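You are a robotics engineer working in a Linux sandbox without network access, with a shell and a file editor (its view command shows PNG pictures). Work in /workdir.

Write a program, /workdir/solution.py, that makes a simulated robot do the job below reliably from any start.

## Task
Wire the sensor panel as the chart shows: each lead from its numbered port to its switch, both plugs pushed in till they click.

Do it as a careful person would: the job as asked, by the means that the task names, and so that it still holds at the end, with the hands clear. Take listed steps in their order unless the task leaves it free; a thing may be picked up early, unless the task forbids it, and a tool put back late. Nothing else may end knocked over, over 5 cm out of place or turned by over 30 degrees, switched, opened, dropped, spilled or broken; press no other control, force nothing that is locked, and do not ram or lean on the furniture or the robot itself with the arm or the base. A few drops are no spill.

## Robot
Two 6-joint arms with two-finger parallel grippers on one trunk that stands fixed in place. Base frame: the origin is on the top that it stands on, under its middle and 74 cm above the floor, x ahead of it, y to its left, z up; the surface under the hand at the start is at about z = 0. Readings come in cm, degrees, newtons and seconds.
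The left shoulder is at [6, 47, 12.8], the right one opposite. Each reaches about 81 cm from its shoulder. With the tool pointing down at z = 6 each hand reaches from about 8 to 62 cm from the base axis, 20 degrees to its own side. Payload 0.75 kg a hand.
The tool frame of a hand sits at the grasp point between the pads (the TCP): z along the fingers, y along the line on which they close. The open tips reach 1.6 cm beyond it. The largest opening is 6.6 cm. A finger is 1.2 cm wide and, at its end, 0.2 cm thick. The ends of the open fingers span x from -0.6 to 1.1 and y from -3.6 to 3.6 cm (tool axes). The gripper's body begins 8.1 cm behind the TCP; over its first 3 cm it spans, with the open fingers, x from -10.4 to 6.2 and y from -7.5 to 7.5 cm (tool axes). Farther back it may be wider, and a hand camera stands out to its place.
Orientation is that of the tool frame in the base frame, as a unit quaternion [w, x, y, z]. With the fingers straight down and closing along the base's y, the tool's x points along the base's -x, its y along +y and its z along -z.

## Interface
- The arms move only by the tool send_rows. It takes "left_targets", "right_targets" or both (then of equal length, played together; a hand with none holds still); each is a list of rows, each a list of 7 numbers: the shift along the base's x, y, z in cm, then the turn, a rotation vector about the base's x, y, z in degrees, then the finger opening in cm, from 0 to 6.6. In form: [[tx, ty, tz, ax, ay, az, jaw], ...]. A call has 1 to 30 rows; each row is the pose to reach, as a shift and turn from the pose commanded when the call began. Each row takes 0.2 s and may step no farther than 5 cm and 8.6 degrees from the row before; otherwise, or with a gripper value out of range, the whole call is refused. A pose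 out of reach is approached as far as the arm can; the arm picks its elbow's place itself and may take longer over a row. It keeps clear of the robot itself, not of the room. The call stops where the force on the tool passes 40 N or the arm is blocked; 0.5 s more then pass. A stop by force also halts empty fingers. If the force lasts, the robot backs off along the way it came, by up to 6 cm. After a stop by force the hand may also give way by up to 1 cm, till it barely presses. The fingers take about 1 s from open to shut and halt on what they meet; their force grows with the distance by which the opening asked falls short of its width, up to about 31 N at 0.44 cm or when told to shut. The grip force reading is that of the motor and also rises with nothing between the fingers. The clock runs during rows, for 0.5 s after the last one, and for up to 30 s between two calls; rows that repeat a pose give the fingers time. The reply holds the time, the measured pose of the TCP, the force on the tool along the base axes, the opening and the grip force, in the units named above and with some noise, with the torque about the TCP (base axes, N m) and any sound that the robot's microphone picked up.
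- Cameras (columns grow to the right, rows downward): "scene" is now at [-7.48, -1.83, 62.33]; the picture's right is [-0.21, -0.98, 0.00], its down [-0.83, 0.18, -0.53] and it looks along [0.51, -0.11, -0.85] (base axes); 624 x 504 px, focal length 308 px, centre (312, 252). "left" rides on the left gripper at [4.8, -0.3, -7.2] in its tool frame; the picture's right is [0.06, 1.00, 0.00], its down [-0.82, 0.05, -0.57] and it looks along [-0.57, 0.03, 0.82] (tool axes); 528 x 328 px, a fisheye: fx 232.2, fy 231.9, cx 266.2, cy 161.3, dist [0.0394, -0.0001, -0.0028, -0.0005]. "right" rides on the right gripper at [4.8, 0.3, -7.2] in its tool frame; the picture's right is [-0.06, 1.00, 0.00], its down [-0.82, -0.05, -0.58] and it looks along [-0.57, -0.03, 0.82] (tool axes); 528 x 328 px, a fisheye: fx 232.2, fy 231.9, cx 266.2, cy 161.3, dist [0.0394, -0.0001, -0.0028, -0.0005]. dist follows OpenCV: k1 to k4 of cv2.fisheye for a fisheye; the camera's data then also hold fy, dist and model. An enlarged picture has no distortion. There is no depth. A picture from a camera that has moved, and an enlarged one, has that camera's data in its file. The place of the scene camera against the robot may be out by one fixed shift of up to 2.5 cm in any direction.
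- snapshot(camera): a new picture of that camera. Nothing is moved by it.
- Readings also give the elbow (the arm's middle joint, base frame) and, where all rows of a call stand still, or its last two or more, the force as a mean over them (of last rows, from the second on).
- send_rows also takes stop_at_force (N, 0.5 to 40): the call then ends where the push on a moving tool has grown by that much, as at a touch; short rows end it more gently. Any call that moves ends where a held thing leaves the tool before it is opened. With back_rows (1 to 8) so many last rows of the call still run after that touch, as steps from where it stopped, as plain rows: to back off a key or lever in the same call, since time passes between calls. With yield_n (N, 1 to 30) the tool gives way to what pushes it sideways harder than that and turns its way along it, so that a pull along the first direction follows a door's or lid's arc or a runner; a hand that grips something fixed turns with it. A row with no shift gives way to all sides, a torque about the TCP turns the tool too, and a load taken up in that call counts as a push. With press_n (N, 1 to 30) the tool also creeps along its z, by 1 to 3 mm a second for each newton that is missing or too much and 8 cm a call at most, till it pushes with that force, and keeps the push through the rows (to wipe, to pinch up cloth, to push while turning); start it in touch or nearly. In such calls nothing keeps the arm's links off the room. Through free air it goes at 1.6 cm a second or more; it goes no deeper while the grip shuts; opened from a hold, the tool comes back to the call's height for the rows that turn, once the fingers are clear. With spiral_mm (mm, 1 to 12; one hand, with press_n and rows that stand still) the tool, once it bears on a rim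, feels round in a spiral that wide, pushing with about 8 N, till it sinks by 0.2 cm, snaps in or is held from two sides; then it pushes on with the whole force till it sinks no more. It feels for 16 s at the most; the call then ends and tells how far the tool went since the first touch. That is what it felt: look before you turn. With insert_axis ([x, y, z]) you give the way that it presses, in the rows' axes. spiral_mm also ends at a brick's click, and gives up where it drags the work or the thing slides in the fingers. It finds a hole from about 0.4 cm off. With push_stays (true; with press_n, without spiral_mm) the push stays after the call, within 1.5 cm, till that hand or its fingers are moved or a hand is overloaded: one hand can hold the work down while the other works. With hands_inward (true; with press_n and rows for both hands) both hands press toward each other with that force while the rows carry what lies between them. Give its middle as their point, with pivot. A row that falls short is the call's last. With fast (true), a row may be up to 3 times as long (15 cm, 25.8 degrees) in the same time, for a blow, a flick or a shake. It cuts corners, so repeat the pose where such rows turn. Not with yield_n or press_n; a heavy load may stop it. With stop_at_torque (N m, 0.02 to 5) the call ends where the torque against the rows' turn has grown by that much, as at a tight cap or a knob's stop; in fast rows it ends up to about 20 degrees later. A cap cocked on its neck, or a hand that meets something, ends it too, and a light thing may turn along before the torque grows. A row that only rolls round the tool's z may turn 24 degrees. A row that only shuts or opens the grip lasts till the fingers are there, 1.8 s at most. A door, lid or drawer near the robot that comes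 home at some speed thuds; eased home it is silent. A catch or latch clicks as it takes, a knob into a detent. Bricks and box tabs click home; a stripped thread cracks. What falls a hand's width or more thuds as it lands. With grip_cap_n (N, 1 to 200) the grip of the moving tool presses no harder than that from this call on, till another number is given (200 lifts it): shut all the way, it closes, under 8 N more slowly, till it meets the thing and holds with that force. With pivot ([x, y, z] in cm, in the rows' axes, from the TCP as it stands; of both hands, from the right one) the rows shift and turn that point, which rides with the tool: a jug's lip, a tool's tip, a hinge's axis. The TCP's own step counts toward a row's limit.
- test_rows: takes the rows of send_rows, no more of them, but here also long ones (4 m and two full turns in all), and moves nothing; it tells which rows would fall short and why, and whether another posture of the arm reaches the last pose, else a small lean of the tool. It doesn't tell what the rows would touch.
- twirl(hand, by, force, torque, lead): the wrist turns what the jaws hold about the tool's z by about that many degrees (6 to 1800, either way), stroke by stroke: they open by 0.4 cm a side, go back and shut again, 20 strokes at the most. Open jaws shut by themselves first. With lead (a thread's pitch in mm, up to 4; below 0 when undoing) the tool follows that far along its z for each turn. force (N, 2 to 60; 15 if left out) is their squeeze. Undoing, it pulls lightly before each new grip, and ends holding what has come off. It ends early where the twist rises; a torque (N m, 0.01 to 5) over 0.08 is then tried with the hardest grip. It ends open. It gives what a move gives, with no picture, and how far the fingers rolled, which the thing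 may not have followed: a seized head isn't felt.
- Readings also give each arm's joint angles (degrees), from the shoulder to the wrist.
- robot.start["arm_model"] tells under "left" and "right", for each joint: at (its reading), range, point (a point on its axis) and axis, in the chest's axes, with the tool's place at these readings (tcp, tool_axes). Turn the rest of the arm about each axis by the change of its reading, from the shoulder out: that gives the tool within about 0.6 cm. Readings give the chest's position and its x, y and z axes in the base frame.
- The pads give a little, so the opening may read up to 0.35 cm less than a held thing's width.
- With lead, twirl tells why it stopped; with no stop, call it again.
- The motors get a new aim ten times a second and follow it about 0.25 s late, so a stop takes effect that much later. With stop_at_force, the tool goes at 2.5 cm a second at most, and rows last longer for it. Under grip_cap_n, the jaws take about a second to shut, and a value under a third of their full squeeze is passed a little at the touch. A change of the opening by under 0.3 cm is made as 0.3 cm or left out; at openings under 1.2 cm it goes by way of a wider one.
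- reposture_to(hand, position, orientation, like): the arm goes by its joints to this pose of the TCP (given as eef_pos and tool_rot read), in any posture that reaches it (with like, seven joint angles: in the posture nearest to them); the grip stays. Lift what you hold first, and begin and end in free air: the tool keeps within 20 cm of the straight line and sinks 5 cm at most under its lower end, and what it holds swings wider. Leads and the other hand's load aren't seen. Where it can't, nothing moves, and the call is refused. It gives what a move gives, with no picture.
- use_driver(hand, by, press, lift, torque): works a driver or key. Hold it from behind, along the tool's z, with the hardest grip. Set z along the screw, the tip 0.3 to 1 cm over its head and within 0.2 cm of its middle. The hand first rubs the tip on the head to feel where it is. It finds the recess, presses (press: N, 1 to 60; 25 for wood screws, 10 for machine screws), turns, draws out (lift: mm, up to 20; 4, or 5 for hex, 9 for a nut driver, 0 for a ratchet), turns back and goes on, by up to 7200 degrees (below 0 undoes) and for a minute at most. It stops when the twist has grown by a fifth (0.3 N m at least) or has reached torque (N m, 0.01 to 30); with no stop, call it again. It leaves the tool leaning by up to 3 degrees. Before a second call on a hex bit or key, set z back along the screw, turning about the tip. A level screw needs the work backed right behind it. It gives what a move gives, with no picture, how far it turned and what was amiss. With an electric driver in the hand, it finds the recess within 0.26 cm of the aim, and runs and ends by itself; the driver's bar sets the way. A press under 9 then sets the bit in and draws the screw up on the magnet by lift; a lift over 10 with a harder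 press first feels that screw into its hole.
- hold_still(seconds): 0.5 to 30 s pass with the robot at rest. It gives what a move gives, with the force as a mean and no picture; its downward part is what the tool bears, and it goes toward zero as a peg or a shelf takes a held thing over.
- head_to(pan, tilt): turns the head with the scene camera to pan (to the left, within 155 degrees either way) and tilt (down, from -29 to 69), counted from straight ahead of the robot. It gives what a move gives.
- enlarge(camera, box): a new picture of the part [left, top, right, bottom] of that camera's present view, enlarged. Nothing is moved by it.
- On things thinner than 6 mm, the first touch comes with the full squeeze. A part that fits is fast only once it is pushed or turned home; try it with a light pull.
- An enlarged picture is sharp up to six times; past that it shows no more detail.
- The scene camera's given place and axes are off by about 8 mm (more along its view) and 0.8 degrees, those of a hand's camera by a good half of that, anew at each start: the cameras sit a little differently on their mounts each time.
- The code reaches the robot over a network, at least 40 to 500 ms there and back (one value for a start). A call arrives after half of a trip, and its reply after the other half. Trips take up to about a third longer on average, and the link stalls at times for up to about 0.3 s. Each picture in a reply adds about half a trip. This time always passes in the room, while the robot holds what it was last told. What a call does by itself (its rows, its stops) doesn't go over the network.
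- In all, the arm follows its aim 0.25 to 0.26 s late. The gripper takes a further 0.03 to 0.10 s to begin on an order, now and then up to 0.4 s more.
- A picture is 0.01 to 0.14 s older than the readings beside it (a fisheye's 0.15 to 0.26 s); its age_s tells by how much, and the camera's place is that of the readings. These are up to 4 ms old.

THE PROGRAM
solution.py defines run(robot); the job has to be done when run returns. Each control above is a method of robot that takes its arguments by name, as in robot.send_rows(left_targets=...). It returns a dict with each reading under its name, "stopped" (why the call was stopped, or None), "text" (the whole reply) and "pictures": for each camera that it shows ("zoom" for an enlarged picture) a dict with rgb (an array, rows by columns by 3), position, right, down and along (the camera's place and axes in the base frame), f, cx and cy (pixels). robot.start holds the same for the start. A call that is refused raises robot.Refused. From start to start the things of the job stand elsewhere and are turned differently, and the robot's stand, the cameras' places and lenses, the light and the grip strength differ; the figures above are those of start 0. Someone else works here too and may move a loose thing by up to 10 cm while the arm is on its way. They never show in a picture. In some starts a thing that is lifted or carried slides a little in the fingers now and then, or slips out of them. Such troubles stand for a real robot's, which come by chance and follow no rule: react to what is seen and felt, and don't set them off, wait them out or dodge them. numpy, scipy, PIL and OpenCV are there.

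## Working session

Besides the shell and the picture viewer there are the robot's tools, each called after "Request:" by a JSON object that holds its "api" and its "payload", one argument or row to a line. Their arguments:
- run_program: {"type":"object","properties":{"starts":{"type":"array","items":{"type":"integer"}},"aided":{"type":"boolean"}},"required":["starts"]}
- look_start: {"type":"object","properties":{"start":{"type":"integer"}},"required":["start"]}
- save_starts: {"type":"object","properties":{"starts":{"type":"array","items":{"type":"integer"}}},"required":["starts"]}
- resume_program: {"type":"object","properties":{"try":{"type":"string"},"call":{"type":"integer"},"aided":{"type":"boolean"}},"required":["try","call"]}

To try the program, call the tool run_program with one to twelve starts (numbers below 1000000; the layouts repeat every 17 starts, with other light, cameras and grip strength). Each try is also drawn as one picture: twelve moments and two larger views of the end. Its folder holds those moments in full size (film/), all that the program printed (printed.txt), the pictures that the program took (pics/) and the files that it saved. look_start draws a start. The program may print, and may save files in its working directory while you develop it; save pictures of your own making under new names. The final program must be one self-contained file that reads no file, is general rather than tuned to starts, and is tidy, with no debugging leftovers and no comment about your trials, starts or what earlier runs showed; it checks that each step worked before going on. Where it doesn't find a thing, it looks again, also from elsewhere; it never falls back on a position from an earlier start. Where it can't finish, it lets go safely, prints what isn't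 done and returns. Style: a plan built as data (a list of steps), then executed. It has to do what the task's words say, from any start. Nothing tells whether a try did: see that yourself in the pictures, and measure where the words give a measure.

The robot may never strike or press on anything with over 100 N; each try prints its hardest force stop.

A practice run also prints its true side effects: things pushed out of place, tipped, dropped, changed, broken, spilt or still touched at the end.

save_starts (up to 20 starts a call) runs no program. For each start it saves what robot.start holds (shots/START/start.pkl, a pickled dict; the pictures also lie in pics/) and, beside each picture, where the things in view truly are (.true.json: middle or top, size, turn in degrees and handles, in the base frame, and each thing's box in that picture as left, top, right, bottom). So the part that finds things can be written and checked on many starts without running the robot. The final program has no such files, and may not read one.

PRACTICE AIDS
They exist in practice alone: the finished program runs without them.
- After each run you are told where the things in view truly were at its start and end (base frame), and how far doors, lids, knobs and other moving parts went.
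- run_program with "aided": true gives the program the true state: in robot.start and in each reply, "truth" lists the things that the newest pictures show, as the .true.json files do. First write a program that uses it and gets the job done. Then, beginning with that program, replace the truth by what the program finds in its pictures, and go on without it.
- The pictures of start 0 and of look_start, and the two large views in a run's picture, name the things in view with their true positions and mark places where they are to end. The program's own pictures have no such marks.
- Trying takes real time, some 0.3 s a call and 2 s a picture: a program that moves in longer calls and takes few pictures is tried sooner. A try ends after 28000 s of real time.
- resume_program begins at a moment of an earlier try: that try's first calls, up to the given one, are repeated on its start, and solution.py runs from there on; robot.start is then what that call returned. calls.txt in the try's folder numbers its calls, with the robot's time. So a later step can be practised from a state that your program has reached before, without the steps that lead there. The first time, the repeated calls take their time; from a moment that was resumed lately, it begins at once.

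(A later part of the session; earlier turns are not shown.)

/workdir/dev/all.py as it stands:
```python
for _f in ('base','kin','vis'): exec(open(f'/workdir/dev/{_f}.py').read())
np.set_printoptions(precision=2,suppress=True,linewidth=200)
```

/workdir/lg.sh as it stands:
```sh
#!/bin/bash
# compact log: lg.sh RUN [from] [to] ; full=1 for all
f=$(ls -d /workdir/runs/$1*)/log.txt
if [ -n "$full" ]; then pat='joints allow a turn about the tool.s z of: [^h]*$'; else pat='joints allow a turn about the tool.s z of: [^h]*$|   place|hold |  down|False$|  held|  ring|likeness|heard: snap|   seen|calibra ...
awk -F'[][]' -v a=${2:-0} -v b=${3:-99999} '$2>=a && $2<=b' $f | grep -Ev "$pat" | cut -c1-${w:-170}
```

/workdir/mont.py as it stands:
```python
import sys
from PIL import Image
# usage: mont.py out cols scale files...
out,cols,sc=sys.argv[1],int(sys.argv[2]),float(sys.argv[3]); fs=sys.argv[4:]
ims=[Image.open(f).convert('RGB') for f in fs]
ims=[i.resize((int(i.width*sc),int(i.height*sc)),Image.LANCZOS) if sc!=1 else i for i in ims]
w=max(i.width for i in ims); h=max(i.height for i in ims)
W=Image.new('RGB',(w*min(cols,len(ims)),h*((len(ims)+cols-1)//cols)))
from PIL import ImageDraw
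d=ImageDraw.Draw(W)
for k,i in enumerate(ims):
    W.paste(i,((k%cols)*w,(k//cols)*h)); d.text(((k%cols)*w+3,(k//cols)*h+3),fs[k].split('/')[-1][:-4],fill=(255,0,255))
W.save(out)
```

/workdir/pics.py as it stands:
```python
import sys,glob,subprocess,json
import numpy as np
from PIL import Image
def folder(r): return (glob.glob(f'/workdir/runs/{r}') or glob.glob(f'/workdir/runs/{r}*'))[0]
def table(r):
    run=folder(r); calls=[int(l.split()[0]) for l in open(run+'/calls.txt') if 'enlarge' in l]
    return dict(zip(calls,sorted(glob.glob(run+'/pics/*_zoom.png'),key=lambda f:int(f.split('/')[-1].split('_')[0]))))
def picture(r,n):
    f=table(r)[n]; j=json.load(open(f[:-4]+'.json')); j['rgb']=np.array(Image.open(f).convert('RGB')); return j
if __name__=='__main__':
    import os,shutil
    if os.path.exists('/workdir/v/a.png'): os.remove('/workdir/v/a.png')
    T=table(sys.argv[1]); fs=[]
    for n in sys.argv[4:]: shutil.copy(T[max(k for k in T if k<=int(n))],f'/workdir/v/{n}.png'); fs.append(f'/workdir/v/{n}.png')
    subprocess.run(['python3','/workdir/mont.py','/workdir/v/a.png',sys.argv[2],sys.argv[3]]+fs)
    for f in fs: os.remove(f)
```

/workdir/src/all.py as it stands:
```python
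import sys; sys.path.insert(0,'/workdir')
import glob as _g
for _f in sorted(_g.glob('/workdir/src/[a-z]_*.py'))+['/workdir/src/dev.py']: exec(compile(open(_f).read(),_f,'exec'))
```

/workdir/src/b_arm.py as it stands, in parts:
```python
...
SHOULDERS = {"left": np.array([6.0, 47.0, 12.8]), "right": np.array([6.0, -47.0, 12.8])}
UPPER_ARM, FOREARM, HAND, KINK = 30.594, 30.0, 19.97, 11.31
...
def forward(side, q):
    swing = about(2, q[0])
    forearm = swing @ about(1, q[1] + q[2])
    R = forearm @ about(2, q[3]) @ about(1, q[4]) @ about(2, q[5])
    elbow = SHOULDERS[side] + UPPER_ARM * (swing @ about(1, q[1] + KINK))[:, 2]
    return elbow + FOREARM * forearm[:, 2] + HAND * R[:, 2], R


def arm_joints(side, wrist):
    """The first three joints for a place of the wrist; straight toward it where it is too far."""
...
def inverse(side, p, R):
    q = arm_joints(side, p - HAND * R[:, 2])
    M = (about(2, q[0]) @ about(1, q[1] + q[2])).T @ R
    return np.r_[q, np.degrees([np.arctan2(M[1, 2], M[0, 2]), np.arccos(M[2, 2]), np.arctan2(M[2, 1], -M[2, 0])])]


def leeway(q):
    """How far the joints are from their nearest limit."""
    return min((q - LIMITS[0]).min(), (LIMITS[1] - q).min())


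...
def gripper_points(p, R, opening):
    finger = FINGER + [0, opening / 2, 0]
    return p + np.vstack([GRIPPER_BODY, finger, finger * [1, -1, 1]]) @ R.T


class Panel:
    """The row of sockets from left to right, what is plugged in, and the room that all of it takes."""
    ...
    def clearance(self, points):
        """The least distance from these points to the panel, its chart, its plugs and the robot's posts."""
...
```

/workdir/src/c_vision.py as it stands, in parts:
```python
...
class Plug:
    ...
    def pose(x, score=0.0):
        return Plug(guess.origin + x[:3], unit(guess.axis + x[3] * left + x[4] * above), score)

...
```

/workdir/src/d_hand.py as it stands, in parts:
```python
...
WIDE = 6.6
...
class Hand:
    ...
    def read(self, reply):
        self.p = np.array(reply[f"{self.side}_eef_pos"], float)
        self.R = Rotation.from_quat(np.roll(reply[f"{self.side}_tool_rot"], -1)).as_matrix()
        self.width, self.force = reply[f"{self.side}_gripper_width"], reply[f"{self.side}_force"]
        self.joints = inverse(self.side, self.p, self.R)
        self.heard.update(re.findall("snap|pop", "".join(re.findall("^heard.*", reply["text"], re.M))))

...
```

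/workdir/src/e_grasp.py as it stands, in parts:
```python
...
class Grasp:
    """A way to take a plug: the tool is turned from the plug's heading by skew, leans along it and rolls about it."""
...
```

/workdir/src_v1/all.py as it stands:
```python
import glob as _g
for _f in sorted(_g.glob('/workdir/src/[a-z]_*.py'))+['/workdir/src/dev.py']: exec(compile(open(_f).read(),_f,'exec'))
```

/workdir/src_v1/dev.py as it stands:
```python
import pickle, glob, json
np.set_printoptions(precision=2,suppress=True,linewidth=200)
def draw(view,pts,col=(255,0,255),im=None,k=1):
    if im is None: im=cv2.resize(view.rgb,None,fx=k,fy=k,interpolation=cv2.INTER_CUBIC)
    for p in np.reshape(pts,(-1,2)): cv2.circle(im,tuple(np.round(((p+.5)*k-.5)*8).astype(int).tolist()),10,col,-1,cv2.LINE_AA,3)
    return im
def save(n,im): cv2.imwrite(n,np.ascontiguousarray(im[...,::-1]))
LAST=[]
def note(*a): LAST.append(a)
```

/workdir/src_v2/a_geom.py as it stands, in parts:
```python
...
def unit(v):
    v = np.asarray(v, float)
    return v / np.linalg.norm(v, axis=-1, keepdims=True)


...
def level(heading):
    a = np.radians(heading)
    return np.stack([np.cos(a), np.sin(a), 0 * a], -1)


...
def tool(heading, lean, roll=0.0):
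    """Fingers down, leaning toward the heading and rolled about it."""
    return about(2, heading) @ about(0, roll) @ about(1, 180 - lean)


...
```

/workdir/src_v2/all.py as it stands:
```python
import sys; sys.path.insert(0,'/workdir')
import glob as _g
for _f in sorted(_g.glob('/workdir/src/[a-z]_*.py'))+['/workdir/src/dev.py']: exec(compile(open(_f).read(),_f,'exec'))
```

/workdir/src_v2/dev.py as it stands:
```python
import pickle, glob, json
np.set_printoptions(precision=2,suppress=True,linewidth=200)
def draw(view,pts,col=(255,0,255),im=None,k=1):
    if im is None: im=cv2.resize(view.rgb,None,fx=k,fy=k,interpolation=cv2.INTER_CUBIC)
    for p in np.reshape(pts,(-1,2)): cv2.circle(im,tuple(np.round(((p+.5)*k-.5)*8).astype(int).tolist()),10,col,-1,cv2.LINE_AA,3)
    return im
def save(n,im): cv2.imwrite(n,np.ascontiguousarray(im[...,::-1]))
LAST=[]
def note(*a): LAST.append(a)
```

Request:
{"api": "run_program", "payload": {
  "starts": [5,11,12,13,14,15,16],
  "aided": true
}}

```text
start 5: the program ran to its end; ended at 155 s after 83 calls; force stops 0; side effects: none; picture: runs/026_start5/film.png
truly, at the start (base frame, cm): orange lead middle [26.0, 15.2, 0.3]; orange plug middle [23.8, 39.6, 0.7], turned 9.0 degrees; orange plug middle [27.8, -9.2, 0.7], turned -179.0 degrees; green lead middle [36.7, 2.9, 0.4]; green plug middle [35.2, 27.0, 0.7], turned 171.0 degrees; green plug middle [38.6, -21.2, 0.7], turned -2.0 degrees; yellow lead middle [19.8, 14.9, 0.3]; yellow plug middle [17.5, 39.3, 0.7], turned 9.0 degrees; yellow plug middle [21.9, -9.5, 0.7], turned -178.0 degrees; purple lead middle [33.9, -5.6, 0.3]; purple plug middle [40.1, 18.0, 0.7], turned -14.0 degrees; purple plug middle [30.8, -29.8, 0.7], turned 174.0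 degrees; blue lead middle [25.1, -0.6, 0.5]; blue plug middle [27.3, 23.8, 0.8], turned -179.0 degrees; blue plug middle [23.7, -25.1, 0.7], turned 1.0 degrees; wiring chart middle [65.8, 6.0, 17.3], turned -103.0 degrees
truly, at the end (base frame, cm): orange lead middle [25.7, 15.2, 0.3]; orange plug middle [23.8, 39.6, 0.7], turned 36.0 degrees; orange plug middle [27.8, -9.3, 0.7], turned 169.0 degrees; green lead middle [27.1, -16.5, 3.5]; green plug middle [25.3, -2.6, 0.7], turned -17.0 degrees; green plug middle [42.8, -12.0, 5.1], turned 89.0 degrees; yellow lead middle [19.8, 14.9, 0.3]; yellow plug middle [17.5, 39.3, 0.7], turned 9.0 degrees; yellow plug middle [21.9, -9.5, 0.7], turned -178.0 degrees; purple lead middle [33.2, -5.6, 0.3]; purple plug middle [37.4, 18.6, 0.8], turned -8.0 degrees; purple plug middle [29.1, -29.8, 0.8], turned 172.0 degrees; blue lead middle [24.0, -0.6, 0.4]; blue plug middle [27.9, 23.6, 0.8], turned -21.0 degrees; blue plug middle [20.9, -24.9, 0.7], turned 166.0 degrees; wiring chart middle [65.8, 6.0, 17.3], turned -103.0 degrees
_go: no free way for the arm
survey: no free way for the arm
let_go: no free way for the arm
let_go: no free way for the arm
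let_go: no free way for the arm
survey: no free way for the arm
let_go: no free way for the arm
let_go: no free way for the arm
let_go: no free way for the arm
survey: no free way for the arm
let_go: no free way for the arm
let_go: no free way for the arm
let_go: no free way for the arm
survey: no free way for the arm
let_go: no free way for the arm
let_go: no free way for the arm
let_go: no free way for the arm
survey: no free way for the arm
let_go: no free way for the arm
let_go: no free way for the arm
let_go: no free way for the arm
survey: no free way for the arm
let_go: no free way for the arm
let_go: no free way for the arm
let_go: no free way for the arm
check_seating: no free way for the arm
let_go: no free way for the arm
let_go: no free way for the arm
let_go: no free way for the arm
check_seating: no free way for the arm
let_go: no free way for the arm
let_go: no free way for the arm
let_go: no free way for the arm
check_seating: no free way for the arm
let_go: no free way for the arm
let_go: no free way for the arm
let_go: no free way for the arm
check_seating: no free way for the arm
let_go: no free way for the arm
let_go: no free way for the arm
let_go: no free way for the arm
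check_seating: no free way for the arm
let_go: no free way for the arm
let_go: no free way for the arm
let_go: no free way for the arm
check_seating: no free way for the arm
let_go: no free way for the arm
let_go: no free way for the arm
let_go: no free way for the arm
check_seating: no free way for the arm
let_go: no free way for the arm
let_go: no free way for the arm
let_go: no free way for the arm
check_seating: no free way for the arm
let_go: no free way for the arm
let_go: no free way for the arm
let_go: no free way for the arm
let_go: no free way for the arm
let_go: no free way for the arm
let_go: no free way for the arm
Not done: the orange lead isn't in socket 2 from the left.
Not done: the orange lead isn't in socket 3 from the left.
Not done: the yellow lead isn't in socket 1 from the left.
Not done: the yellow lead isn't in socket 5 from the left.
Not done: the green lead isn't in socket 4 from the left.
Not done: the blue lead isn't in socket 9 from the left.
Not done: the blue lead isn't in socket 7 from the left.
Not done: the purple lead isn't in socket 10 from the left.
Not done: the purple lead isn't in socket 6 from the left.

start 11: the program ran to its end; ended at 629 s after 442 calls; force stops 0; side effects: none; picture: runs/026_start11/film.png
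truly, at the start (base frame, cm): orange lead middle [30.3, 7.3, 0.6]; orange plug middle [30.9, 31.6, 0.7], turned 176.0 degrees; orange plug middle [36.0, -16.0, 0.7], turned 26.0 degrees; green lead middle [37.1, -10.1, 0.4]; green plug middle [37.4, 14.4, 0.7], turned 176.0 degrees; green plug middle [36.5, -34.6, 0.8], turned -10.0 degrees; yellow lead middle [22.3, 1.1, 0.3]; yellow plug middle [25.6, 25.3, 0.7], turned -5.0 degrees; yellow plug middle [18.7, -23.2, 0.7], turned 168.0 degrees; purple lead middle [35.5, -19.7, 0.3]; purple plug middle [32.2, 4.5, 0.7], turned 12.0 degrees; purple plug middle [39.3, -43.9, 0.7], turned -175.0 degrees; blue lead middle [26.3, -16.3, 0.3]; blue plug middle [24.0, 8.1, 0.7], turned -177.0 degrees; blue plug middle [29.3, -40.6, 0.7], turned 10.0 degrees; wiring chart middle [65.9, -9.8, 17.3], turned -86.0 degrees
truly, at the end (base frame, cm): orange lead middle [31.9, 3.8, 2.6]; orange plug middle [42.8, 12.0, 5.0], turned -74.0 degrees; orange plug middle [42.8, 3.5, 5.1], turned -87.0 degrees; green lead middle [30.8, -11.0, 2.4]; green plug middle [42.8, -22.0, 5.0], turned 91.0 degrees; green plug middle [42.8, 0.1, 5.0], turned 90.0 degrees; yellow lead middle [30.9, 8.7, 3.0]; yellow plug middle [42.8, 20.0, 5.0], turned 80.0 degrees; yellow plug middle [42.8, -3.4, 5.0], turned -92.0 degrees; purple lead middle [31.6, -23.2, 2.7]; purple plug middle [42.8, -37.0, 5.0], turned 95.0 degrees; purple plug middle [42.8, -10.1, 5.0], turned 88.0 degrees; blue lead middle [30.1, -21.5, 2.7]; blue plug middle [42.8, -13.5, 5.0], turned -89.0 degrees; blue plug middle [42.8, -29.5, 5.0], turned -104.0 degrees
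All leads are plugged in as the chart shows.

start 12: the program ran to its end; ended at 771 s after 460 calls; force stops 0; side effects: none; picture: runs/026_start12/film.png
truly, at the start (base frame, cm): orange lead middle [40.1, 12.2, 0.4]; orange plug middle [39.5, 36.4, 0.7], turned -5.0 degrees; orange plug middle [42.1, -12.0, 0.7], turned 175.0 degrees; green lead middle [39.6, 3.5, 0.3]; green plug middle [42.9, 27.6, 0.7], turned 167.0 degrees; green plug middle [38.2, -20.9, 0.7], turned -3.0 degrees; yellow lead middle [18.3, -4.6, 0.3]; yellow plug middle [19.3, 19.8, 0.7], turned 1.0 degrees; yellow plug middle [17.1, -29.1, 0.7], turned 174.0 degrees; purple lead middle [31.6, 10.9, 0.3]; purple plug middle [30.5, 35.4, 0.7], turned 6.0 degrees; purple plug middle [32.6, -13.6, 0.7], turned 179.0 degrees; blue lead middle [27.3, -12.4, 0.3]; blue plug middle [25.4, 12.0, 0.7], turned -179.0 degrees; blue plug middle [29.6, -36.8, 0.7], turned 8.0 degrees; wiring chart middle [66.3, -9.1, 17.3], turned -98.0 degrees
truly, at the end (base frame, cm): orange lead middle [30.0, 13.0, 2.4]; orange plug middle [42.8, 17.0, 5.0], turned -88.0 degrees; orange plug middle [42.8, 8.5, 5.0], turned -88.0 degrees; green lead middle [31.0, -5.7, 2.1]; green plug middle [42.8, 5.1, 5.0], turned -89.0 degrees; green plug middle [42.8, -17.0, 5.0], turned 94.0 degrees; yellow lead middle [30.9, 14.0, 2.9]; yellow plug middle [42.8, 25.0, 5.0], turned -88.0 degrees; yellow plug middle [42.8, 1.7, 5.0], turned -92.0 degrees; purple lead middle [31.7, -18.4, 2.3]; purple plug middle [42.8, -5.1, 5.0], turned -88.0 degrees; purple plug middle [42.8, -32.0, 5.0], turned 91.0 degrees; blue lead middle [30.2, -16.1, 2.4]; blue plug middle [42.8, -8.5, 5.0], turned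 86.0 degrees; blue plug middle [42.7, -24.5, 5.0], turned 120.0 degrees
All leads are plugged in as the chart shows.

start 13: the program ran to its end; ended at 936 s after 682 calls; force stops 0; side effects: none; picture: runs/026_start13/film.png
truly, at the start (base frame, cm): orange lead middle [40.4, 13.8, 0.3]; orange plug middle [39.9, 38.4, 0.7], turned 5.0 degrees; orange plug middle [40.0, -10.6, 0.7], turned 176.0 degrees; green lead middle [39.3, 3.9, 0.4]; green plug middle [37.9, 28.1, 0.7], turned -2.0 degrees; green plug middle [42.8, -20.3, 0.7], turned -177.0 degrees; yellow lead middle [21.8, 9.6, 0.3]; yellow plug middle [22.8, 34.1, 0.7], turned 1.0 degrees; yellow plug middle [20.7, -14.9, 0.7], turned 174.0 degrees; purple lead middle [31.4, -6.0, 0.3]; purple plug middle [31.3, 18.5, 0.7], turned 3.0 degrees; purple plug middle [31.3, -30.5, 0.7], turned 176.0 degrees; blue lead middle [26.0, -4.5, 0.3]; blue plug middle [26.3, 20.0, 0.7], turned 176.0 degrees; blue plug middle [26.0, -29.0, 0.7], turned 3.0 degrees; wiring chart middle [67.9, 0.3, 17.3], turned -86.0 degrees
truly, at the end (base frame, cm): orange lead middle [30.0, 13.5, 2.6]; orange plug middle [42.8, 17.0, 5.0], turned -88.0 degrees; orange plug middle [42.8, 8.5, 5.1], turned -88.0 degrees; green lead middle [30.8, -6.3, 2.4]; green plug middle [42.8, 5.1, 4.9], turned -92.0 degrees; green plug middle [42.8, -17.0, 5.0], turned -89.0 degrees; yellow lead middle [30.9, 13.6, 3.1]; yellow plug middle [42.8, 25.0, 4.9], turned 90.0 degrees; yellow plug middle [42.8, 1.8, 5.0], turned 89.0 degrees; purple lead middle [31.4, -18.7, 2.8]; purple plug middle [42.8, -5.1, 5.0], turned -90.0 degrees; purple plug middle [42.8, -32.0, 5.0], turned -97.0 degrees; blue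 lead middle [30.2, -16.1, 2.8]; blue plug middle [42.8, -8.5, 5.1], turned -93.0 degrees; blue plug middle [42.8, -24.5, 4.9], turned -99.0 degrees
plug_in: the fingers didn't close on the blue plug alone
plug_in: another lead came up with the blue plug
The purple plug isn't home in its socket.
All leads are plugged in as the chart shows.

start 14: the program ran to its end; ended at 221 s after 139 calls; force stops 0; side effects: none; picture: runs/026_start14/film.png
truly, at the start (base frame, cm): orange lead middle [19.8, 1.3, 0.3]; orange plug middle [19.6, 25.8, 0.7], turned 4.0 degrees; orange plug middle [19.8, -23.2, 0.7], turned 177.0 degrees; green lead middle [29.7, -13.4, 0.4]; green plug middle [27.8, 10.9, 0.7], turned 180.0 degrees; green plug middle [31.8, -37.7, 0.7], turned 6.0 degrees; yellow lead middle [8.6, -10.0, 0.3]; yellow plug middle [6.0, 14.3, 0.7], turned 9.0 degrees; yellow plug middle [11.0, -34.4, 0.7], turned -178.0 degrees; purple lead middle [29.7, 1.5, 0.3]; purple plug middle [29.9, 26.0, 0.7], turned 2.0 degrees; purple plug middle [28.9, -22.9, 0.7], turned 175.0 degrees; blue lead middle [15.8, -7.0, 0.3]; blue plug middle [15.1, 17.5, 0.7], turned 178.0 degrees; blue plug middle [16.8, -31.5, 0.7], turned 5.0 degrees; wiring chart middle [55.9, -0.5, 17.3], turned -78.0 degrees
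truly, at the end (base frame, cm): orange lead middle [16.6, 1.2, 0.3]; orange plug middle [14.7, 25.6, 0.8], turned 7.0 degrees; orange plug middle [16.9, -23.3, 0.8], turned -180.0 degrees; green lead middle [20.8, -10.9, 2.5]; green plug middle [32.8, -22.0, 5.0], turned 89.0 degrees; green plug middle [32.8, 0.1, 5.0], turned 90.0 degrees; yellow lead middle [8.6, -10.0, 0.3]; yellow plug middle [6.0, 14.3, 0.7], turned 9.0 degrees; yellow plug middle [11.0, -34.4, 0.7], turned -178.0 degrees; purple lead middle [16.1, 14.2, 0.5]; purple plug middle [24.6, 36.4, 0.8], turned 152.0 degrees; purple plug middle [19.8, -8.1, 0.8], turned 37.0 degrees; blue lead middle [13.5, -5.3, 0.3]; blue plug middle [12.4, 19.2, 0.7], turned 74.0 degrees; blue plug middle [15.7, -29.7, 0.8], turned 85.0 degrees; wiring chart middle [55.9, -0.5, 17.3], turned -78.0 degrees
o free way for the arm
let_go: no free way for the arm
let_go: no free way for the arm
survey: no free way for the arm
let_go: no free way for the arm
let_go: no free way for the arm
let_go: no free way for the arm
survey: no free way for the arm
let_go: no free way for the arm
let_go: no free way for the arm
let_go: no free way for the arm
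survey: no free way for the arm
let_go: no free way for the arm
let_go: no free way for the arm
let_go: no free way for the arm
survey: no free way for the arm
let_go: no free way for the arm
let_go: no free way for the arm
let_go: no free way for the arm
survey: no free way for the arm
let_go: no free way for the arm
let_go: no free way for the arm
let_go: no free way for the arm
survey: no free way for the arm
let_go: no free way for the arm
let_go: no free way for the arm
let_go: no free way for the arm
check_seating: no free way for the arm
let_go: no free way for the arm
let_go: no free way for the arm
let_go: no free way for the arm
check_seating: no free way for the arm
let_go: no free way for the arm
let_go: no free way for the arm
let_go: no free way for the arm
check_seating: no free way for the arm
let_go: no free way for the arm
let_go: no free way for the arm
let_go: no free way for the arm
check_seating: no free way for the arm
let_go: no free way for the arm
let_go: no free way for the arm
let_go: no free way for the arm
check_seating: no free way for the arm
let_go: no free way for the arm
let_go: no free way for the arm
let_go: no free way for the arm
check_seating: no free way for the arm
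let_go: no free way for the arm
let_go: no free way for the arm
let_go: no free way for the arm
check_seating: no free way for the arm
let_go: no free way for the arm
let_go: no free way for the arm
let_go: no free way for the arm
check_seating: no free way for the arm
let_go: no free way for the arm
let_go: no free way for the arm
let_go: no free way for the arm
let_go: no free way for the arm
let_go: no free way for the arm
let_go: no free way for the arm
Not done: the orange lead isn't in socket 2 from the left.
Not done: the orange lead isn't in socket 3 from the left.
Not done: the yellow lead isn't in socket 1 from the left.
Not done: the yellow lead isn't in socket 5 from the left.
Not done: the blue lead isn't in socket 9 from the left.
Not done: the blue lead isn't in socket 7 from the left.
Not done: the purple lead isn't in socket 10 from the left.
Not done: the purple lead isn't in socket 6 from the left.

start 15: the program ran to its end; ended at 962 s after 539 calls; force stops 1, the hardest at 40 N; side effects: none; picture: runs/026_start15/film.png
truly, at the start (base frame, cm): orange lead middle [35.2, 10.2, 0.5]; orange plug middle [38.1, 34.1, 0.7], turned -17.0 degrees; orange plug middle [37.5, -14.1, 0.7], turned -169.0 degrees; green lead middle [43.7, 11.2, 0.3]; green plug middle [45.9, 35.6, 0.7], turned 172.0 degrees; green plug middle [41.7, -13.2, 0.7], turned -1.0 degrees; yellow lead middle [18.7, -3.0, 0.3]; yellow plug middle [20.6, 21.4, 0.7], turned -1.0 degrees; yellow plug middle [16.6, -27.4, 0.7], turned 172.0 degrees; purple lead middle [38.9, -12.2, 0.3]; purple plug middle [41.0, 12.2, 0.7], turned -2.0 degrees; purple plug middle [36.7, -36.6, 0.7], turned 172.0 degrees; blue lead middle [35.5, -4.1, 0.3]; blue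 plug middle [41.3, 19.5, 0.7], turned 156.0 degrees; blue plug middle [31.7, -28.2, 0.7], turned -7.0 degrees; wiring chart middle [67.0, -1.1, 17.3], turned -82.0 degrees
truly, at the end (base frame, cm): orange lead middle [29.7, 13.7, 2.8]; orange plug middle [42.8, 17.0, 5.0], turned 93.0 degrees; orange plug middle [42.7, 8.5, 5.0], turned -92.0 degrees; green lead middle [32.7, -3.3, 3.4]; green plug middle [42.8, 5.1, 5.0], turned 92.0 degrees; green plug middle [42.8, -17.0, 5.0], turned 89.0 degrees; yellow lead middle [30.8, 14.0, 3.4]; yellow plug middle [42.7, 25.0, 5.0], turned -90.0 degrees; yellow plug middle [42.8, 1.7, 5.0], turned -87.0 degrees; purple lead middle [31.6, -19.4, 2.7]; purple plug middle [42.7, -5.2, 5.0], turned -89.0 degrees; purple plug middle [42.7, -32.0, 5.0], turned 90.0 degrees; blue lead middle [30.3, -15.4, 2.7]; blue plug middle [42.8, -8.5, 5.0], turned -90.0 degrees; blue plug middle [42.8, -24.5, 5.0], turned -90.0 degrees
plug_in: the pin or the socket can't be seen well
plug_in: stopped in row 7 (left hand): the force on the tool passed its limit at 40 N (the readings are from after the stop); the commanded pose is now the measured one
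The orange plug isn't home in its socket.
All leads are plugged in as the chart shows.

start 16: the program ran to its end; ended at 887 s after 592 calls; force stops 0; side effects: none; picture: runs/026_start16/film.png
truly, at the start (base frame, cm): orange lead middle [40.4, 14.5, 0.3]; orange plug middle [40.8, 39.0, 0.7], turned 2.0 degrees; orange plug middle [39.8, -10.0, 0.7], turned 175.0 degrees; green lead middle [36.5, 1.3, 0.3]; green plug middle [36.3, 25.8, 0.7], turned 177.0 degrees; green plug middle [37.0, -23.2, 0.7], turned 4.0 degrees; yellow lead middle [18.1, 15.8, 0.3]; yellow plug middle [19.8, 40.2, 0.7], turned -1.0 degrees; yellow plug middle [16.2, -8.6, 0.7], turned 172.0 degrees; purple lead middle [29.8, 6.0, 0.3]; purple plug middle [29.6, 30.5, 0.7], turned 4.0 degrees; purple plug middle [29.8, -18.5, 0.7], turned 177.0 degrees; blue lead middle [25.2, -7.3, 0.3]; blue plug middle [23.1, 17.1, 0.7], turned -178.0 degrees; blue plug middle [27.6, -31.7, 0.7], turned 9.0 degrees; wiring chart middle [66.6, -5.3, 17.3], turned -94.0 degrees
truly, at the end (base frame, cm): orange lead middle [33.8, 15.1, 2.1]; orange plug middle [42.8, 13.5, 5.0], turned -86.0 degrees; orange plug middle [42.7, 22.0, 4.9], turned -91.0 degrees; green lead middle [36.5, 3.1, 2.1]; green plug middle [42.8, 10.1, 4.9], turned -67.0 degrees; green plug middle [42.8, -12.0, 5.0], turned 93.0 degrees; yellow lead middle [31.0, 19.0, 2.4]; yellow plug middle [42.8, 30.0, 4.9], turned -85.0 degrees; yellow plug middle [42.8, 6.7, 5.0], turned -91.0 degrees; purple lead middle [31.7, -13.2, 2.2]; purple plug middle [42.8, -0.1, 5.0], turned -88.0 degrees; purple plug middle [42.8, -27.0, 5.0], turned -96.0 degrees; blue lead middle [30.3, -11.1, 2.5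]; blue plug middle [42.8, -3.5, 5.0], turned -89.0 degrees; blue plug middle [42.8, -19.5, 5.0], turned 92.0 degrees
plug_in: the orange cord isn't where it was
plug_in: the orange plug isn't where it was
All leads are plugged in as the chart shows.
```

```bash
cd /workdir && full=1 ./lg.sh 026_start5 60 83 | cut -c1-200 | awk '!s[$0]++' | head -24; full=1 ./lg.sh 026_start14 118 139 | cut -c1-200 | awk '!s[$0]++' | grep -v "==" | head -22; tail -3 runs/026_start5/calls.txt; python3 mont.py v/a.png 2 0.6 $(ls runs/026_start5/film/* | tail -1) $(ls runs/026_start14/film/* | tail -1); ls runs/026_start5/film/
```

```text
[63] == plug_in green 3 0
[66] survey {'o': [(25, 38, 93, 0.99), (29, -7, -84, 0.98)], 'y': [(19, 38, 95, 0.99), (23, -8, -86, 0.99)], 'g': [(27, -2, 73, 0.97)], 'b': [(22, -23, -94, 0.99), (29, 2
[67]    crowd 2.5 detour 0.0
[67] pick green left 0 12 -8 5.8 gap 17.8
[70]    seen [26.19 -1.4   1.19] 79 5 1.0 0.77 shift [-0.81 -0.21  0.  ]
[72]    place [ 0.04 -0.05  0.11] [ 0.05 -0.36 -0.06] sag [ 0.22 -1.6   0.47 -1.02 -1.04  0.23]
[73]    seen [26.21 -1.38  1.16] 79 5 0.82
[73]    hold [ 0.52 -1.8   2.1 ]
[74]    place [ 0.02  0.07 -0.31] [ 0.23  0.11 -0.16] sag [ 0.2  -1.67  0.29 -1.02 -0.9   0.17]
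[75]    down [-0.04  0.02  0.33] z 2.35
[76]    shut 1.3 [-0.02  0.02  0.31]
[78]    held [-1.51  0.16  1.87] [-0.99  0.01  0.13] 0.39 w 1.3
[78]    cheapest 1.61
[78] lay [31.36  5.65  1.69] 60
[78] !! no free way for the arm
[83] !! no free way for the arm
[83] == plug_in green 3 1
[83] == plug_in green 3 2
[83] == plug_in green 3 3
[83] == plug_in green 3 4
[83] == plug_in green 3 5
[83] == plug_in green 3 6
[83] == plug_in green 3 7
[83] == plug_in purple 9 0
[122] survey {'o': [(16, 25, 92, 0.99), (17, -23, -87, 0.99)], 'y': [(5, 13, 97, 1.0), (11, -34, -83, 0.99)], 'b': [(15, -30, -82, 1.0), (11, 18, 90, 1.0)], 'p': [(20, 35
[123] tug purple [ 24.65 -12.08   0.7 ] 15 [20.56  2.16  0.7 ] 99 right 0 28 0
[123]    cheapest 1.08
[123]    to [11.03  4.84  2.64] [20.37 -6.72  0.7 ] -51
[127]    place [ 0.01 -0.1  -0.15] [-0.24 -0.05  0.19] sag [ 0.39 -0.76 -0.52 -1.14 -0.83  1.22]
[129]    place [ 0.09 -0.03 -0.1 ] [ 0.22  0.1  -0.29] sag [ 0.53 -0.79 -0.77 -1.61 -0.41  1.51]
[130]    hold [ 1.15 -0.8   2.1 ]
[131]    place [-0.03  0.07  0.18] [-0.05 -0.21  0.23] sag [ 0.47 -0.74 -0.63 -1.37 -0.55  1.36]
[133]    touch 0.2 0.11 3.4 24
[134]    touch 0.4 0.31 7.6 24
[135]    shut 0.3 [-0.35 -0.05  0.47]
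[139] !! no free way for the arm
[139] end t 221.4
81 151.7 s send_rows
82 153.0 s send_rows
83 154.8 s send_rows
00_0s.png
01_10s.png
02_26s.png
03_39s.png
04_54s.png
05_68s.png
06_85s.png
07_98s.png
08_109s.png
09_123s.png
10_140s.png
11_155s.png
```

View /workdir/v/a.png

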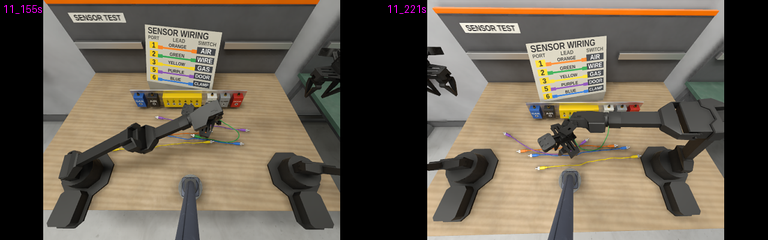

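```bash
cd /workdir && cat > dev/t_rt.py <<'E'
exec(open('/workdir/src/all.py').read())
ys=np.array([0,-8,-16.5,-19.9,-23.3,-30.1,-33.5,-42,-49.5,-57])
def panel(x,y): return Panel(np.c_[np.full(10,x),y+ys,np.full(10,5.)],level(0),[])
class Hd: pass
def show(side,P,p,R):
    q=inverse(side,p,R); home=np.array([30,np.sign(SHOULDERS[side][1])*49,27]); e=inverse(side,home,tool(0,0))
    print(side,q,'leeway',leeway(q),'clear',P.clearance(gripper_points(p,R,WIDE)))
    a,b=(p-HAND*R[:,2] for p,R in (forward(side,q),forward(side,e)))
    for bow in ([0,0,0],[0,0,7],[6,0,4]):
        path=[np.r_[arm_joints(side,a+t*(b-a)+np.sin(np.pi*t)*np.array(bow)),q[3:]+t*(e-q)[3:]] for t in np.arange(1,13)/20]
        print(bow,np.array([leeway(q) for q in path]).round(),np.array([P.clearance(gripper_points(*forward(side,q),WIDE)) for q in path]).round(1),np.array([forward(side,q)[0][2] for q in path]).round())
p,R=Grasp(None,0,12,-8).pose(Plug(np.array([26.2,-1.4,1.16]),unit([.19,.98,.09])),-1.8); p[2]=12
show('left',panel(44.6,29.5),p,R)
show('right',panel(33.9,20),np.array([11,4.84,12]),tool(99+25,28))
E
python3 dev/t_rt.py
```

```text
left [ -73.9    57.29   19.35   16.12  114.54 -148.85] leeway -26.649126911330004 clear 13.694414902438865
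[0, 0, 0] [-2.  7.  8.  9. 10. 10. 11. 12. 13. 14. 15. 15.] [12.6 12.7 14.  16.  17.1 16.4 15.6 13.5 11.7 10.1  8.9  8. ] [14. 15. 16. 17. 18. 19. 19. 20. 20. 21. 21. 22.]
[0, 0, 7] [-5.  6.  8.  9. 10. 10. 11. 12. 13. 14. 15. 15.] [12.8 12.8 14.  15.8 16.9 16.  15.3 14.6 14.  13.5 13.  12.4] [15. 17. 18. 20. 21. 23. 24. 25. 26. 27. 27. 28.]
[6, 0, 4] [-6.  5.  8.  9. 10. 10. 11. 12. 13. 14. 15. 15.] [13.7 14.5 15.  14.9 13.6 12.1 10.8  9.7  8.9  8.2  7.8  7.5] [14. 16. 17. 18. 20. 21. 22. 22. 23. 24. 24. 25.]
right [ 76.92  21.52  85.69  24.66  55.49 -58.1 ] leeway 39.69205680864653 clear 2.7258612326452516
[0, 0, 0] [43. 45. 47. 49. 51. 52. 50. 48. 45. 43. 41. 39.] [ 4.1  5.7  6.9  8.1  9.8 11.8 12.6 12.2 11.1 10.   9.   8.2] [12. 13. 14. 14. 15. 16. 17. 17. 18. 19. 20. 20.]
[0, 0, 7] [43. 45. 47. 49. 51. 52. 50. 48. 45. 43. 41. 39.] [ 4.   5.6  7.1  8.4 10.  12.  11.8 10.9  9.9  8.6  7.4  6.4] [14. 16. 17. 19. 21. 22. 24. 25. 26. 27. 27. 28.]
[6, 0, 4] [43. 45. 47. 49. 51. 52. 50. 48. 45. 43. 41. 39.] [ 4.9  7.2  9.6 11.   9.4  8.   6.6  5.1  3.8  2.8  1.9  1.4] [13. 15. 16. 17. 18. 19. 20. 21. 22. 23. 24. 24.]
```

```bash
cd /workdir && grep -h "wiring\|scene shift" runs/026_start14/log.txt | cut -c1-200 && sed -i 's/np.arange(1,13)\/20/np.arange(0,21)\/20/; s/for bow in (.*/for bow in ([0,0,0],[-4,0,3],[-8,0,6],[-12,0,12]):/; s/np.array(\[leeway(q) for q in path\]).round(),//; s/,np.array(\[forward(side,q)\[0\]\[2\] for q in path\]).round()//; /^show(.left/d' dev/t_rt.py && python3 dev/t_rt.py
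```

```text
[9] wiring {'orange': (1, 2), 'yellow': (0, 4), 'green': (7, 3), 'blue': (8, 6), 'purple': (9, 5)} [34.81 23.3   5.  ] 0.57
[19] scene shift [-1.06 -3.69  0.  ] [array([-1.25, -3.31,  0.3 ]), array([-0.87, -4.06,  0.21])]
right [ 76.92  21.52  85.69  24.66  55.49 -58.1 ] leeway 39.69205680864653 clear 2.7258612326452516
[0, 0, 0] [ 2.7  4.1  5.7  6.9  8.1  9.8 11.8 12.6 12.2 11.1 10.   9.   8.2  7.2  5.3  3.6  2.   0.8  0.   0.   1.6]
[-4, 0, 3] [ 2.7  3.5  4.5  4.6  5.2  6.4  8.  10.  12.3 11.7 12.1 11.7 10.4  9.5  8.6  6.1  3.9  2.1  0.7  0.1  1.6]
[-8, 0, 6] [ 2.7  2.9  3.4  2.3  2.2  3.1  4.5  6.4  8.5 10.8 12.7 11.3 10.2 10.  10.4  8.9  5.9  3.5  1.5  0.5  1.6]
[-12, 0, 12] [ 2.7  2.2  2.1  0.2 -0.6  0.5  2.1  3.9  5.9  8.1 10.3 12.8 15.  14.4 13.8 11.5  9.1  5.3  2.3  0.8  1.6]
```

```bash
cd /workdir && for s in 13 15 16; do echo "--- $s"; ./lg.sh 026_start$s 20 | grep -v "push \|survey\|  seat\|shut\|socket\|crowd\|cheapest\|touch\|== " | cut -c1-110 | sed 's/  */ /g' | tr '\n' ';' | fold -w 250; echo; done
```

```text
--- 13
[21] scene shift [ 1.48 -0.06 -0. ] [array([1.11, 0.98, 0.58]), array([ 1.85, -1.1 , -1.05])];[26] pick green left -20 35 -8 3.2 gap 6.3;[43] lay [27.5 23.59 1.9 ] 75;[52] pick green right 0 28 0 1.1 gap 24.6;[63] insert green 7 right 0;[97] pick gre
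en right 0 22 0 3.8 gap 17.4;[108] lay [27.38 5.47 1.63] 75;[117] pick green left 0 28 0 0.7 gap 17.0;[128] insert green 3 left 0;[155] pick orange left 0 28 0 0.5 gap 6.1;[167] insert orange 1 left 0;[200] ** ["left hand would fall short: row 20 (ro
w 20: the arm would meet the robot's body; short by 1.6 cm;[201] ** ["left hand would fall short: row 21 (row 21: the arm would meet the robot's body; short by 1.1 cm;[202] ** ["left hand would fall short: row 20 (row 20: the arm would meet the robot
's body; short by 2.0 cm;[203] ** ["left hand would fall short: row 21 (row 21: the arm would meet the robot's body; short by 1.2 cm;[204] ** ["left hand would fall short: row 21 (row 21: the arm would meet the robot's body; short by 0.4 cm;[205] ** 
["left hand would fall short: row 20 (row 20: the arm would meet the robot's body; short by 1.8 cm;[206] ** ["left hand would fall short: row 21 (row 21: the arm would meet the robot's body; short by 0.4 cm;[207] ** ["left hand would fall short: row 
19 (row 19: the arm would meet the robot's body; short by 3.3 cm;[208] ** ["left hand would fall short: row 20 (row 20: the arm would meet the robot's body; short by 3.0 cm;[209] ** ["left hand would fall short: row 20 (row 20: the arm would meet the
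 robot's body; short by 0.6 cm;[210] ** ["left hand would fall short: row 18 (row 18: the arm would meet the robot's body; short by 2.9 cm;[211] ** ["right hand would fall short: row 25 (row 25: the arm would meet the robot's body; short by 2.8 c;[21
2] tug orange [ 7.5 -7.44 0.7 ] 9 [10.9 0.85 0.7 ] -125 left 0 28 0;[212] to [19.09 9.13 2.64] [13.84 1.62 0.7 ] -125;[235] pick orange left 0 28 -8 0.8 gap 32.5;[246] insert orange 2 left 0;[275] pick purple right 0 28 0 0.0 gap 13.5;[286] insert pu
rple 9 right 0;[316] pick purple right -10 22 0 0.8 gap 27.0;[327] lay [ 17.55 -21.05 1.63] 120;[336] pick purple right 10 22 0 0.8 gap 26.9;[347] insert purple 5 right 0;[378] pick blue right 0 28 0 2.0 gap 18.9;[388] !! the fingers didn't close on 
the blue plug alone;[393] pick blue right 0 28 0 2.2 gap 19.3;[404] !! another lead came up with the blue plug;[414] tug blue [ 24.42 -21.88 0.7 ] 7 [ 25.07 -15.13 0.7 ] -96 left 10 28 0;[414] to [22.99 -4.84 2.64] [ 23.59 -11.98 0.7 ] -85;[435] pick
 blue right 0 28 0 2.0 gap 19.5;[446] insert blue 8 right 0;[474] pick blue right 0 28 0 1.3 gap 25.7;[485] insert blue 6 right 0;[511] pick yellow left 0 28 0 0.0 gap 21.7;[522] insert yellow 0 left 0;[554] ** ["left hand would fall short: row 17 (r
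ow 17: the arm would meet the robot's body; short by 4.1 cm;[555] ** ["left hand would fall short: row 17 (row 17: the arm would meet the robot's body; short by 3.7 cm;[556] ** ["left hand would fall short: row 17 (row 17: the arm would meet the robo
t's body; short by 4.5 cm;[557] ** ["left hand would fall short: row 17 (row 17: the arm would meet the robot's body; short by 3.8 cm;[558] ** ["left hand would fall short: row 18 (row 18: the arm would meet the robot's body; short by 3.5 cm;[559] **
 ["right hand would fall short: row 25 (row 25: the arm would meet the robot's body; short by 4.8 c;[560] ** ["left hand would fall short: row 18 (row 18: the arm would meet the robot's body; short by 3.6 cm;[561] ** ["right hand would fall short: ro
w 25 (row 25: the arm would meet the robot's body; short by 4.9 c;[562] ** ["left hand would fall short: row 17 (row 17: the arm would meet the robot's body; short by 3.6 cm;[563] ** ["left hand would fall short: row 17 (row 17: the arm would meet th
e robot's body; short by 3.5 cm;[564] tug yellow [7.55 1.49 0.7 ] 7 [9.9 8.2 0.7] -112 left 0 28 0;[564] to [23.06 11.15 2.64] [17.04 7.33 0.7 ] -148;[587] pick yellow left 0 28 0 0.0 gap 25.5;[598] insert yellow 4 left 0;[633] pick purple right 0 28
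 0 1.0 gap 2.4;[643] ** ['heard: pop'];[645] insert purple 9 right 0;[682] end t 933.1;
--- 15
[24] pick green right 45 42 15 20.6 gap 2.5;[42] lay [ 27.44 -20.88 2.14] -75;[51] pick green right 0 28 0 0.0 gap 21.8;[62] insert green 7 right 0;[94] pick green right 0 22 0 1.7 gap 12.1;[105] insert green 3 right 16;[132] pick purple right 10 28 
8 1.2 gap 8.0;[143] insert purple 9 right 0;[172] pick purple right 0 22 0 0.4 gap 28.8;[183] insert purple 5 right 0;[210] pick orange left 0 28 0 0.0 gap 8.9;[221] insert orange 1 left 0;[249] pick orange left 0 28 0 3.1 gap 15.7;[260] insert orang
e 2 left 0;[285] pick blue right 0 28 0 5.4 gap 11.9;[296] insert blue 8 right 0;[315] pick blue right 0 28 0 0.0 gap 12.5;[326] insert blue 8 right 0;[354] pick blue right 0 28 0 0.2 gap 18.6;[365] insert blue 6 right 0;[392] pick yellow left 0 28 0
 5.6 gap 19.1;[403] insert yellow 0 left 0;[405] ** ['heard: thud', 'stopped in row 7 (left hand): the force on the tool passed its limit at 40 N (the;[405] !! stopped in row 7 (left hand): the force on the tool passed its limit at 40 N (the readings
 are from a;[410] pick yellow left 0 28 0 0.0 gap 17.6;[421] insert yellow 0 left 0;[449] pick yellow left 0 28 0 0.0 gap 26.1;[460] insert yellow 4 left 0;[493] pick orange left 0 28 0 0.9 gap 2.4;[503] ** ['heard: pop'];[505] insert orange 1 left 0
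;[539] end t 953.8;
--- 16
[25] tug orange [39.18 -8.09 0.7 ] 11 [41.76 0.84 0.7 ] -11 left 10 35 0;[25] to [26.72 11. 2.62] [32.92 1.73 0.7 ] -57;[30] !! the orange cord isn't where it was;[35] pick orange left 32 35 15 7.4 gap 4.6;[52] lay [26.5 20.6 1.82] 75;[61] pick orang
e left 0 28 0 0.3 gap 14.8;[72] insert orange 1 left 0;[100] tug orange [5.76 0.09 0.7 ] 7 [8.06 6.63 0.7 ] -111 left 0 28 0;[100] to [23.06 5.15 2.64] [16.27 3.08 0.7 ] -164;[120] pick orange left -10 28 0 0.4 gap 33.3;[123] !! the orange plug isn't
 where it was;[128] tug orange [ 4.25 -2.38 0.7 ] 11 [12.45 4.9 0.7 ] -137 left 0 28 0;[128] to [25.12 5.11 2.64] [14.64 1.31 0.7 ] -160;[151] tug orange [ 6.01 -2.2 0.7 ] 17 [19.6 7.89 0.7 ] 63 left 0 28 0;[151] to [32.93 4.86 2.64] [16.57 0.62 0.7 
] -165;[175] pick orange left 0 28 0 0.0 gap 31.1;[187] insert orange 2 left 0;[215] pick green right 20 28 8 2.4 gap 6.7;[227] insert green 7 right 0;[258] tug green [5.03 5.57 0.7 ] 11 [ 7.6 -5.09 0.7 ] 121 right 0 35 0;[258] to [23.14 -7.24 2.62] 
[13.99 -0.69 0.7 ] 145;[281] tug green [4.54 5.09 0.7 ] 11 [10.73 -3.87 0.7 ] 124 right 0 28 0;[281] to [25.09 -3.13 2.64] [14.77 1.04 0.7 ] 158;[304] pick green left 20 28 0 1.7 gap 35.7;[316] insert green 3 left 0;[346] pick purple right 0 28 0 0.0
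 gap 13.9;[357] insert purple 9 right 0;[387] pick purple right 0 28 0 0.8 gap 21.0;[398] insert purple 5 right 0;[429] pick blue right 0 28 0 0.0 gap 16.1;[440] insert blue 8 right 0;[472] pick blue right 10 28 0 0.4 gap 36.0;[483] insert blue 6 rig
ht 0;[512] pick yellow left 0 35 15 4.2 gap 33.0;[523] insert yellow 0 left 0;[552] pick yellow left 0 28 0 0.7 gap 19.0;[563] insert yellow 4 left 0;[592] end t 885.4;
```

```bash
cd /workdir && cat > dev/t_land.py <<'E'
import re,glob,sys,numpy as np
ys=np.array([0,-8,-16.5,-19.9,-23.3,-30.1,-33.5,-42,-49.5,-57]); rows=[]
for run in sorted(glob.glob('/workdir/runs/'+sys.argv[1])):
    t=open(run+'/log.txt').read(); m=re.search(r'wiring .*\[([-\d. ]+)\]',t); s=np.array(m[1].split(),float)+np.array(re.search(r'scene shift \[([-\d. ]+)\]',t)[1].split(),float)
    L=t.split('\n'); pend=None
    for l in L:
        m=re.match(r'\[\d+\] insert (\w+) (\d)',l)
        if m: pend=(m[1],int(m[2])) if int(m[2]) in (0,1,7,8,9) else None
        m=re.match(r'\[\d+\] survey (.*)',l)
        if m and pend:
            d=eval(m[1]).get(pend[0][0],[])
            if len(d)==1: rows.append((round(s[0]/5)*5,round(abs(s[1]+ys[pend[1]])),d[0][0],int(d[0][1]*np.sign(s[1]+ys[pend[1]])),int(d[0][2]*np.sign(s[1]+ys[pend[1]]))))
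            pend=None
for px in (35,40,45): print(px,' '.join(f"{y}:({a},{b},{h})" for p,y,a,b,h in sorted(rows) if p==px))
E
python3 dev/t_land.py '02[3-6]_*'; grep -h "seat " runs/026_start1[35]/log.txt | awk '{printf "%s:%s ", $3,$5} END{print ""}' | fold -w 200; python3 pics.py 026_start15 4 0.6 390 397 403 408;
```

```text
35 17:(18,-7,-76) 17:(18,6,-38) 22:(12,-13,-72) 24:(17,2,-33) 25:(18,4,-22) 32:(25,-4,-69)
40 7:(12,-4,-53) 7:(19,2,-14) 8:(23,-1,-36) 9:(21,3,-75) 11:(16,5,-82) 15:(16,9,-76) 15:(17,1,-63) 16:(22,9,-40) 17:(10,-16,-100) 17:(18,-5,-66) 17:(18,7,-126) 19:(16,6,-79) 22:(22,4,-45) 23:(22,6,-168) 24:(23,4,-28) 25:(15,-7,-75) 25:(20,9,-15) 26:(22,10,-82) 27:(19,10,-77) 27:(19,12,-51) 30:(13,9,-79) 32:(17,13,-46) 33:(19,9,-49) 33:(20,12,-34) 34:(21,14,-25) 35:(22,19,-59) 38:(19,23,-62) 40:(20,24,-44) 41:(17,45,81) 41:(26,37,15) 41:(27,37,17) 42:(22,14,-55)
45 11:(5,-6,-90) 12:(3,-10,-139) 12:(14,-1,-123) 13:(27,2,-73) 15:(8,-7,-105) 16:(3,-5,78) 16:(15,-3,-72) 16:(24,3,-40) 16:(29,5,-11) 18:(16,-6,-95) 18:(21,-19,-96) 18:(23,6,-58) 18:(33,14,-60) 19:(8,-11,-126) 19:(22,-1,-32) 19:(27,7,-57) 20:(19,-17,-103) 22:(16,-1,-67) 22:(30,4,-29) 23:(6,0,-107) 23:(8,1,-109) 24:(18,-1,-65) 24:(18,-1,-65) 24:(25,9,-24) 24:(26,1,-25) 25:(21,7,-37) 25:(26,-1,-34) 26:(20,14,-70) 26:(21,10,-43) 26:(23,5,-35) 27:(19,11,-42) 27:(20,9,-39) 30:(22,17,-43) 30:(23,13,-34) 31:(25,13,-26) 31:(25,14,-59) 33:(14,13,-73) 33:(16,5,-78) 33:(22,12,-45) 34:(17,21,-53) 37:(16,16,-66)
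0:-0.36 1:-0.38 2:-0.36 3:-0.31 4:-0.33 5:-0.31 6:-0.31 7:-0.26 8:-0.17 9:-0.11 0:-0.38 1:-0.38 2:-0.36 3:-0.31 4:-0.33 5:-0.31 6:-0.31 7:-0.26 8:-0.17 9:-0.29 0:-0.36 1:-0.39 2:-0.36 3:-0.31 4:-0.33 
5:-0.31 6:-0.31 7:-0.26 8:-0.16 9:-0.3 0:-0.04 1:0.13 2:0.04 3:-0.08 4:-0.08 5:-0.0 6:-0.06 7:-0.08 8:-0.06 9:-0.03 0:-0.02 1:-0.11 2:0.04 3:-0.07 4:-0.07 5:-0.01 6:-0.06 7:-0.08 8:-0.06 9:-0.03 0:-0.
03 1:-0.11 2:0.04 3:-0.07 4:-0.07 5:-0.01 6:-0.06 7:-0.07 8:-0.06 9:-0.04 
```

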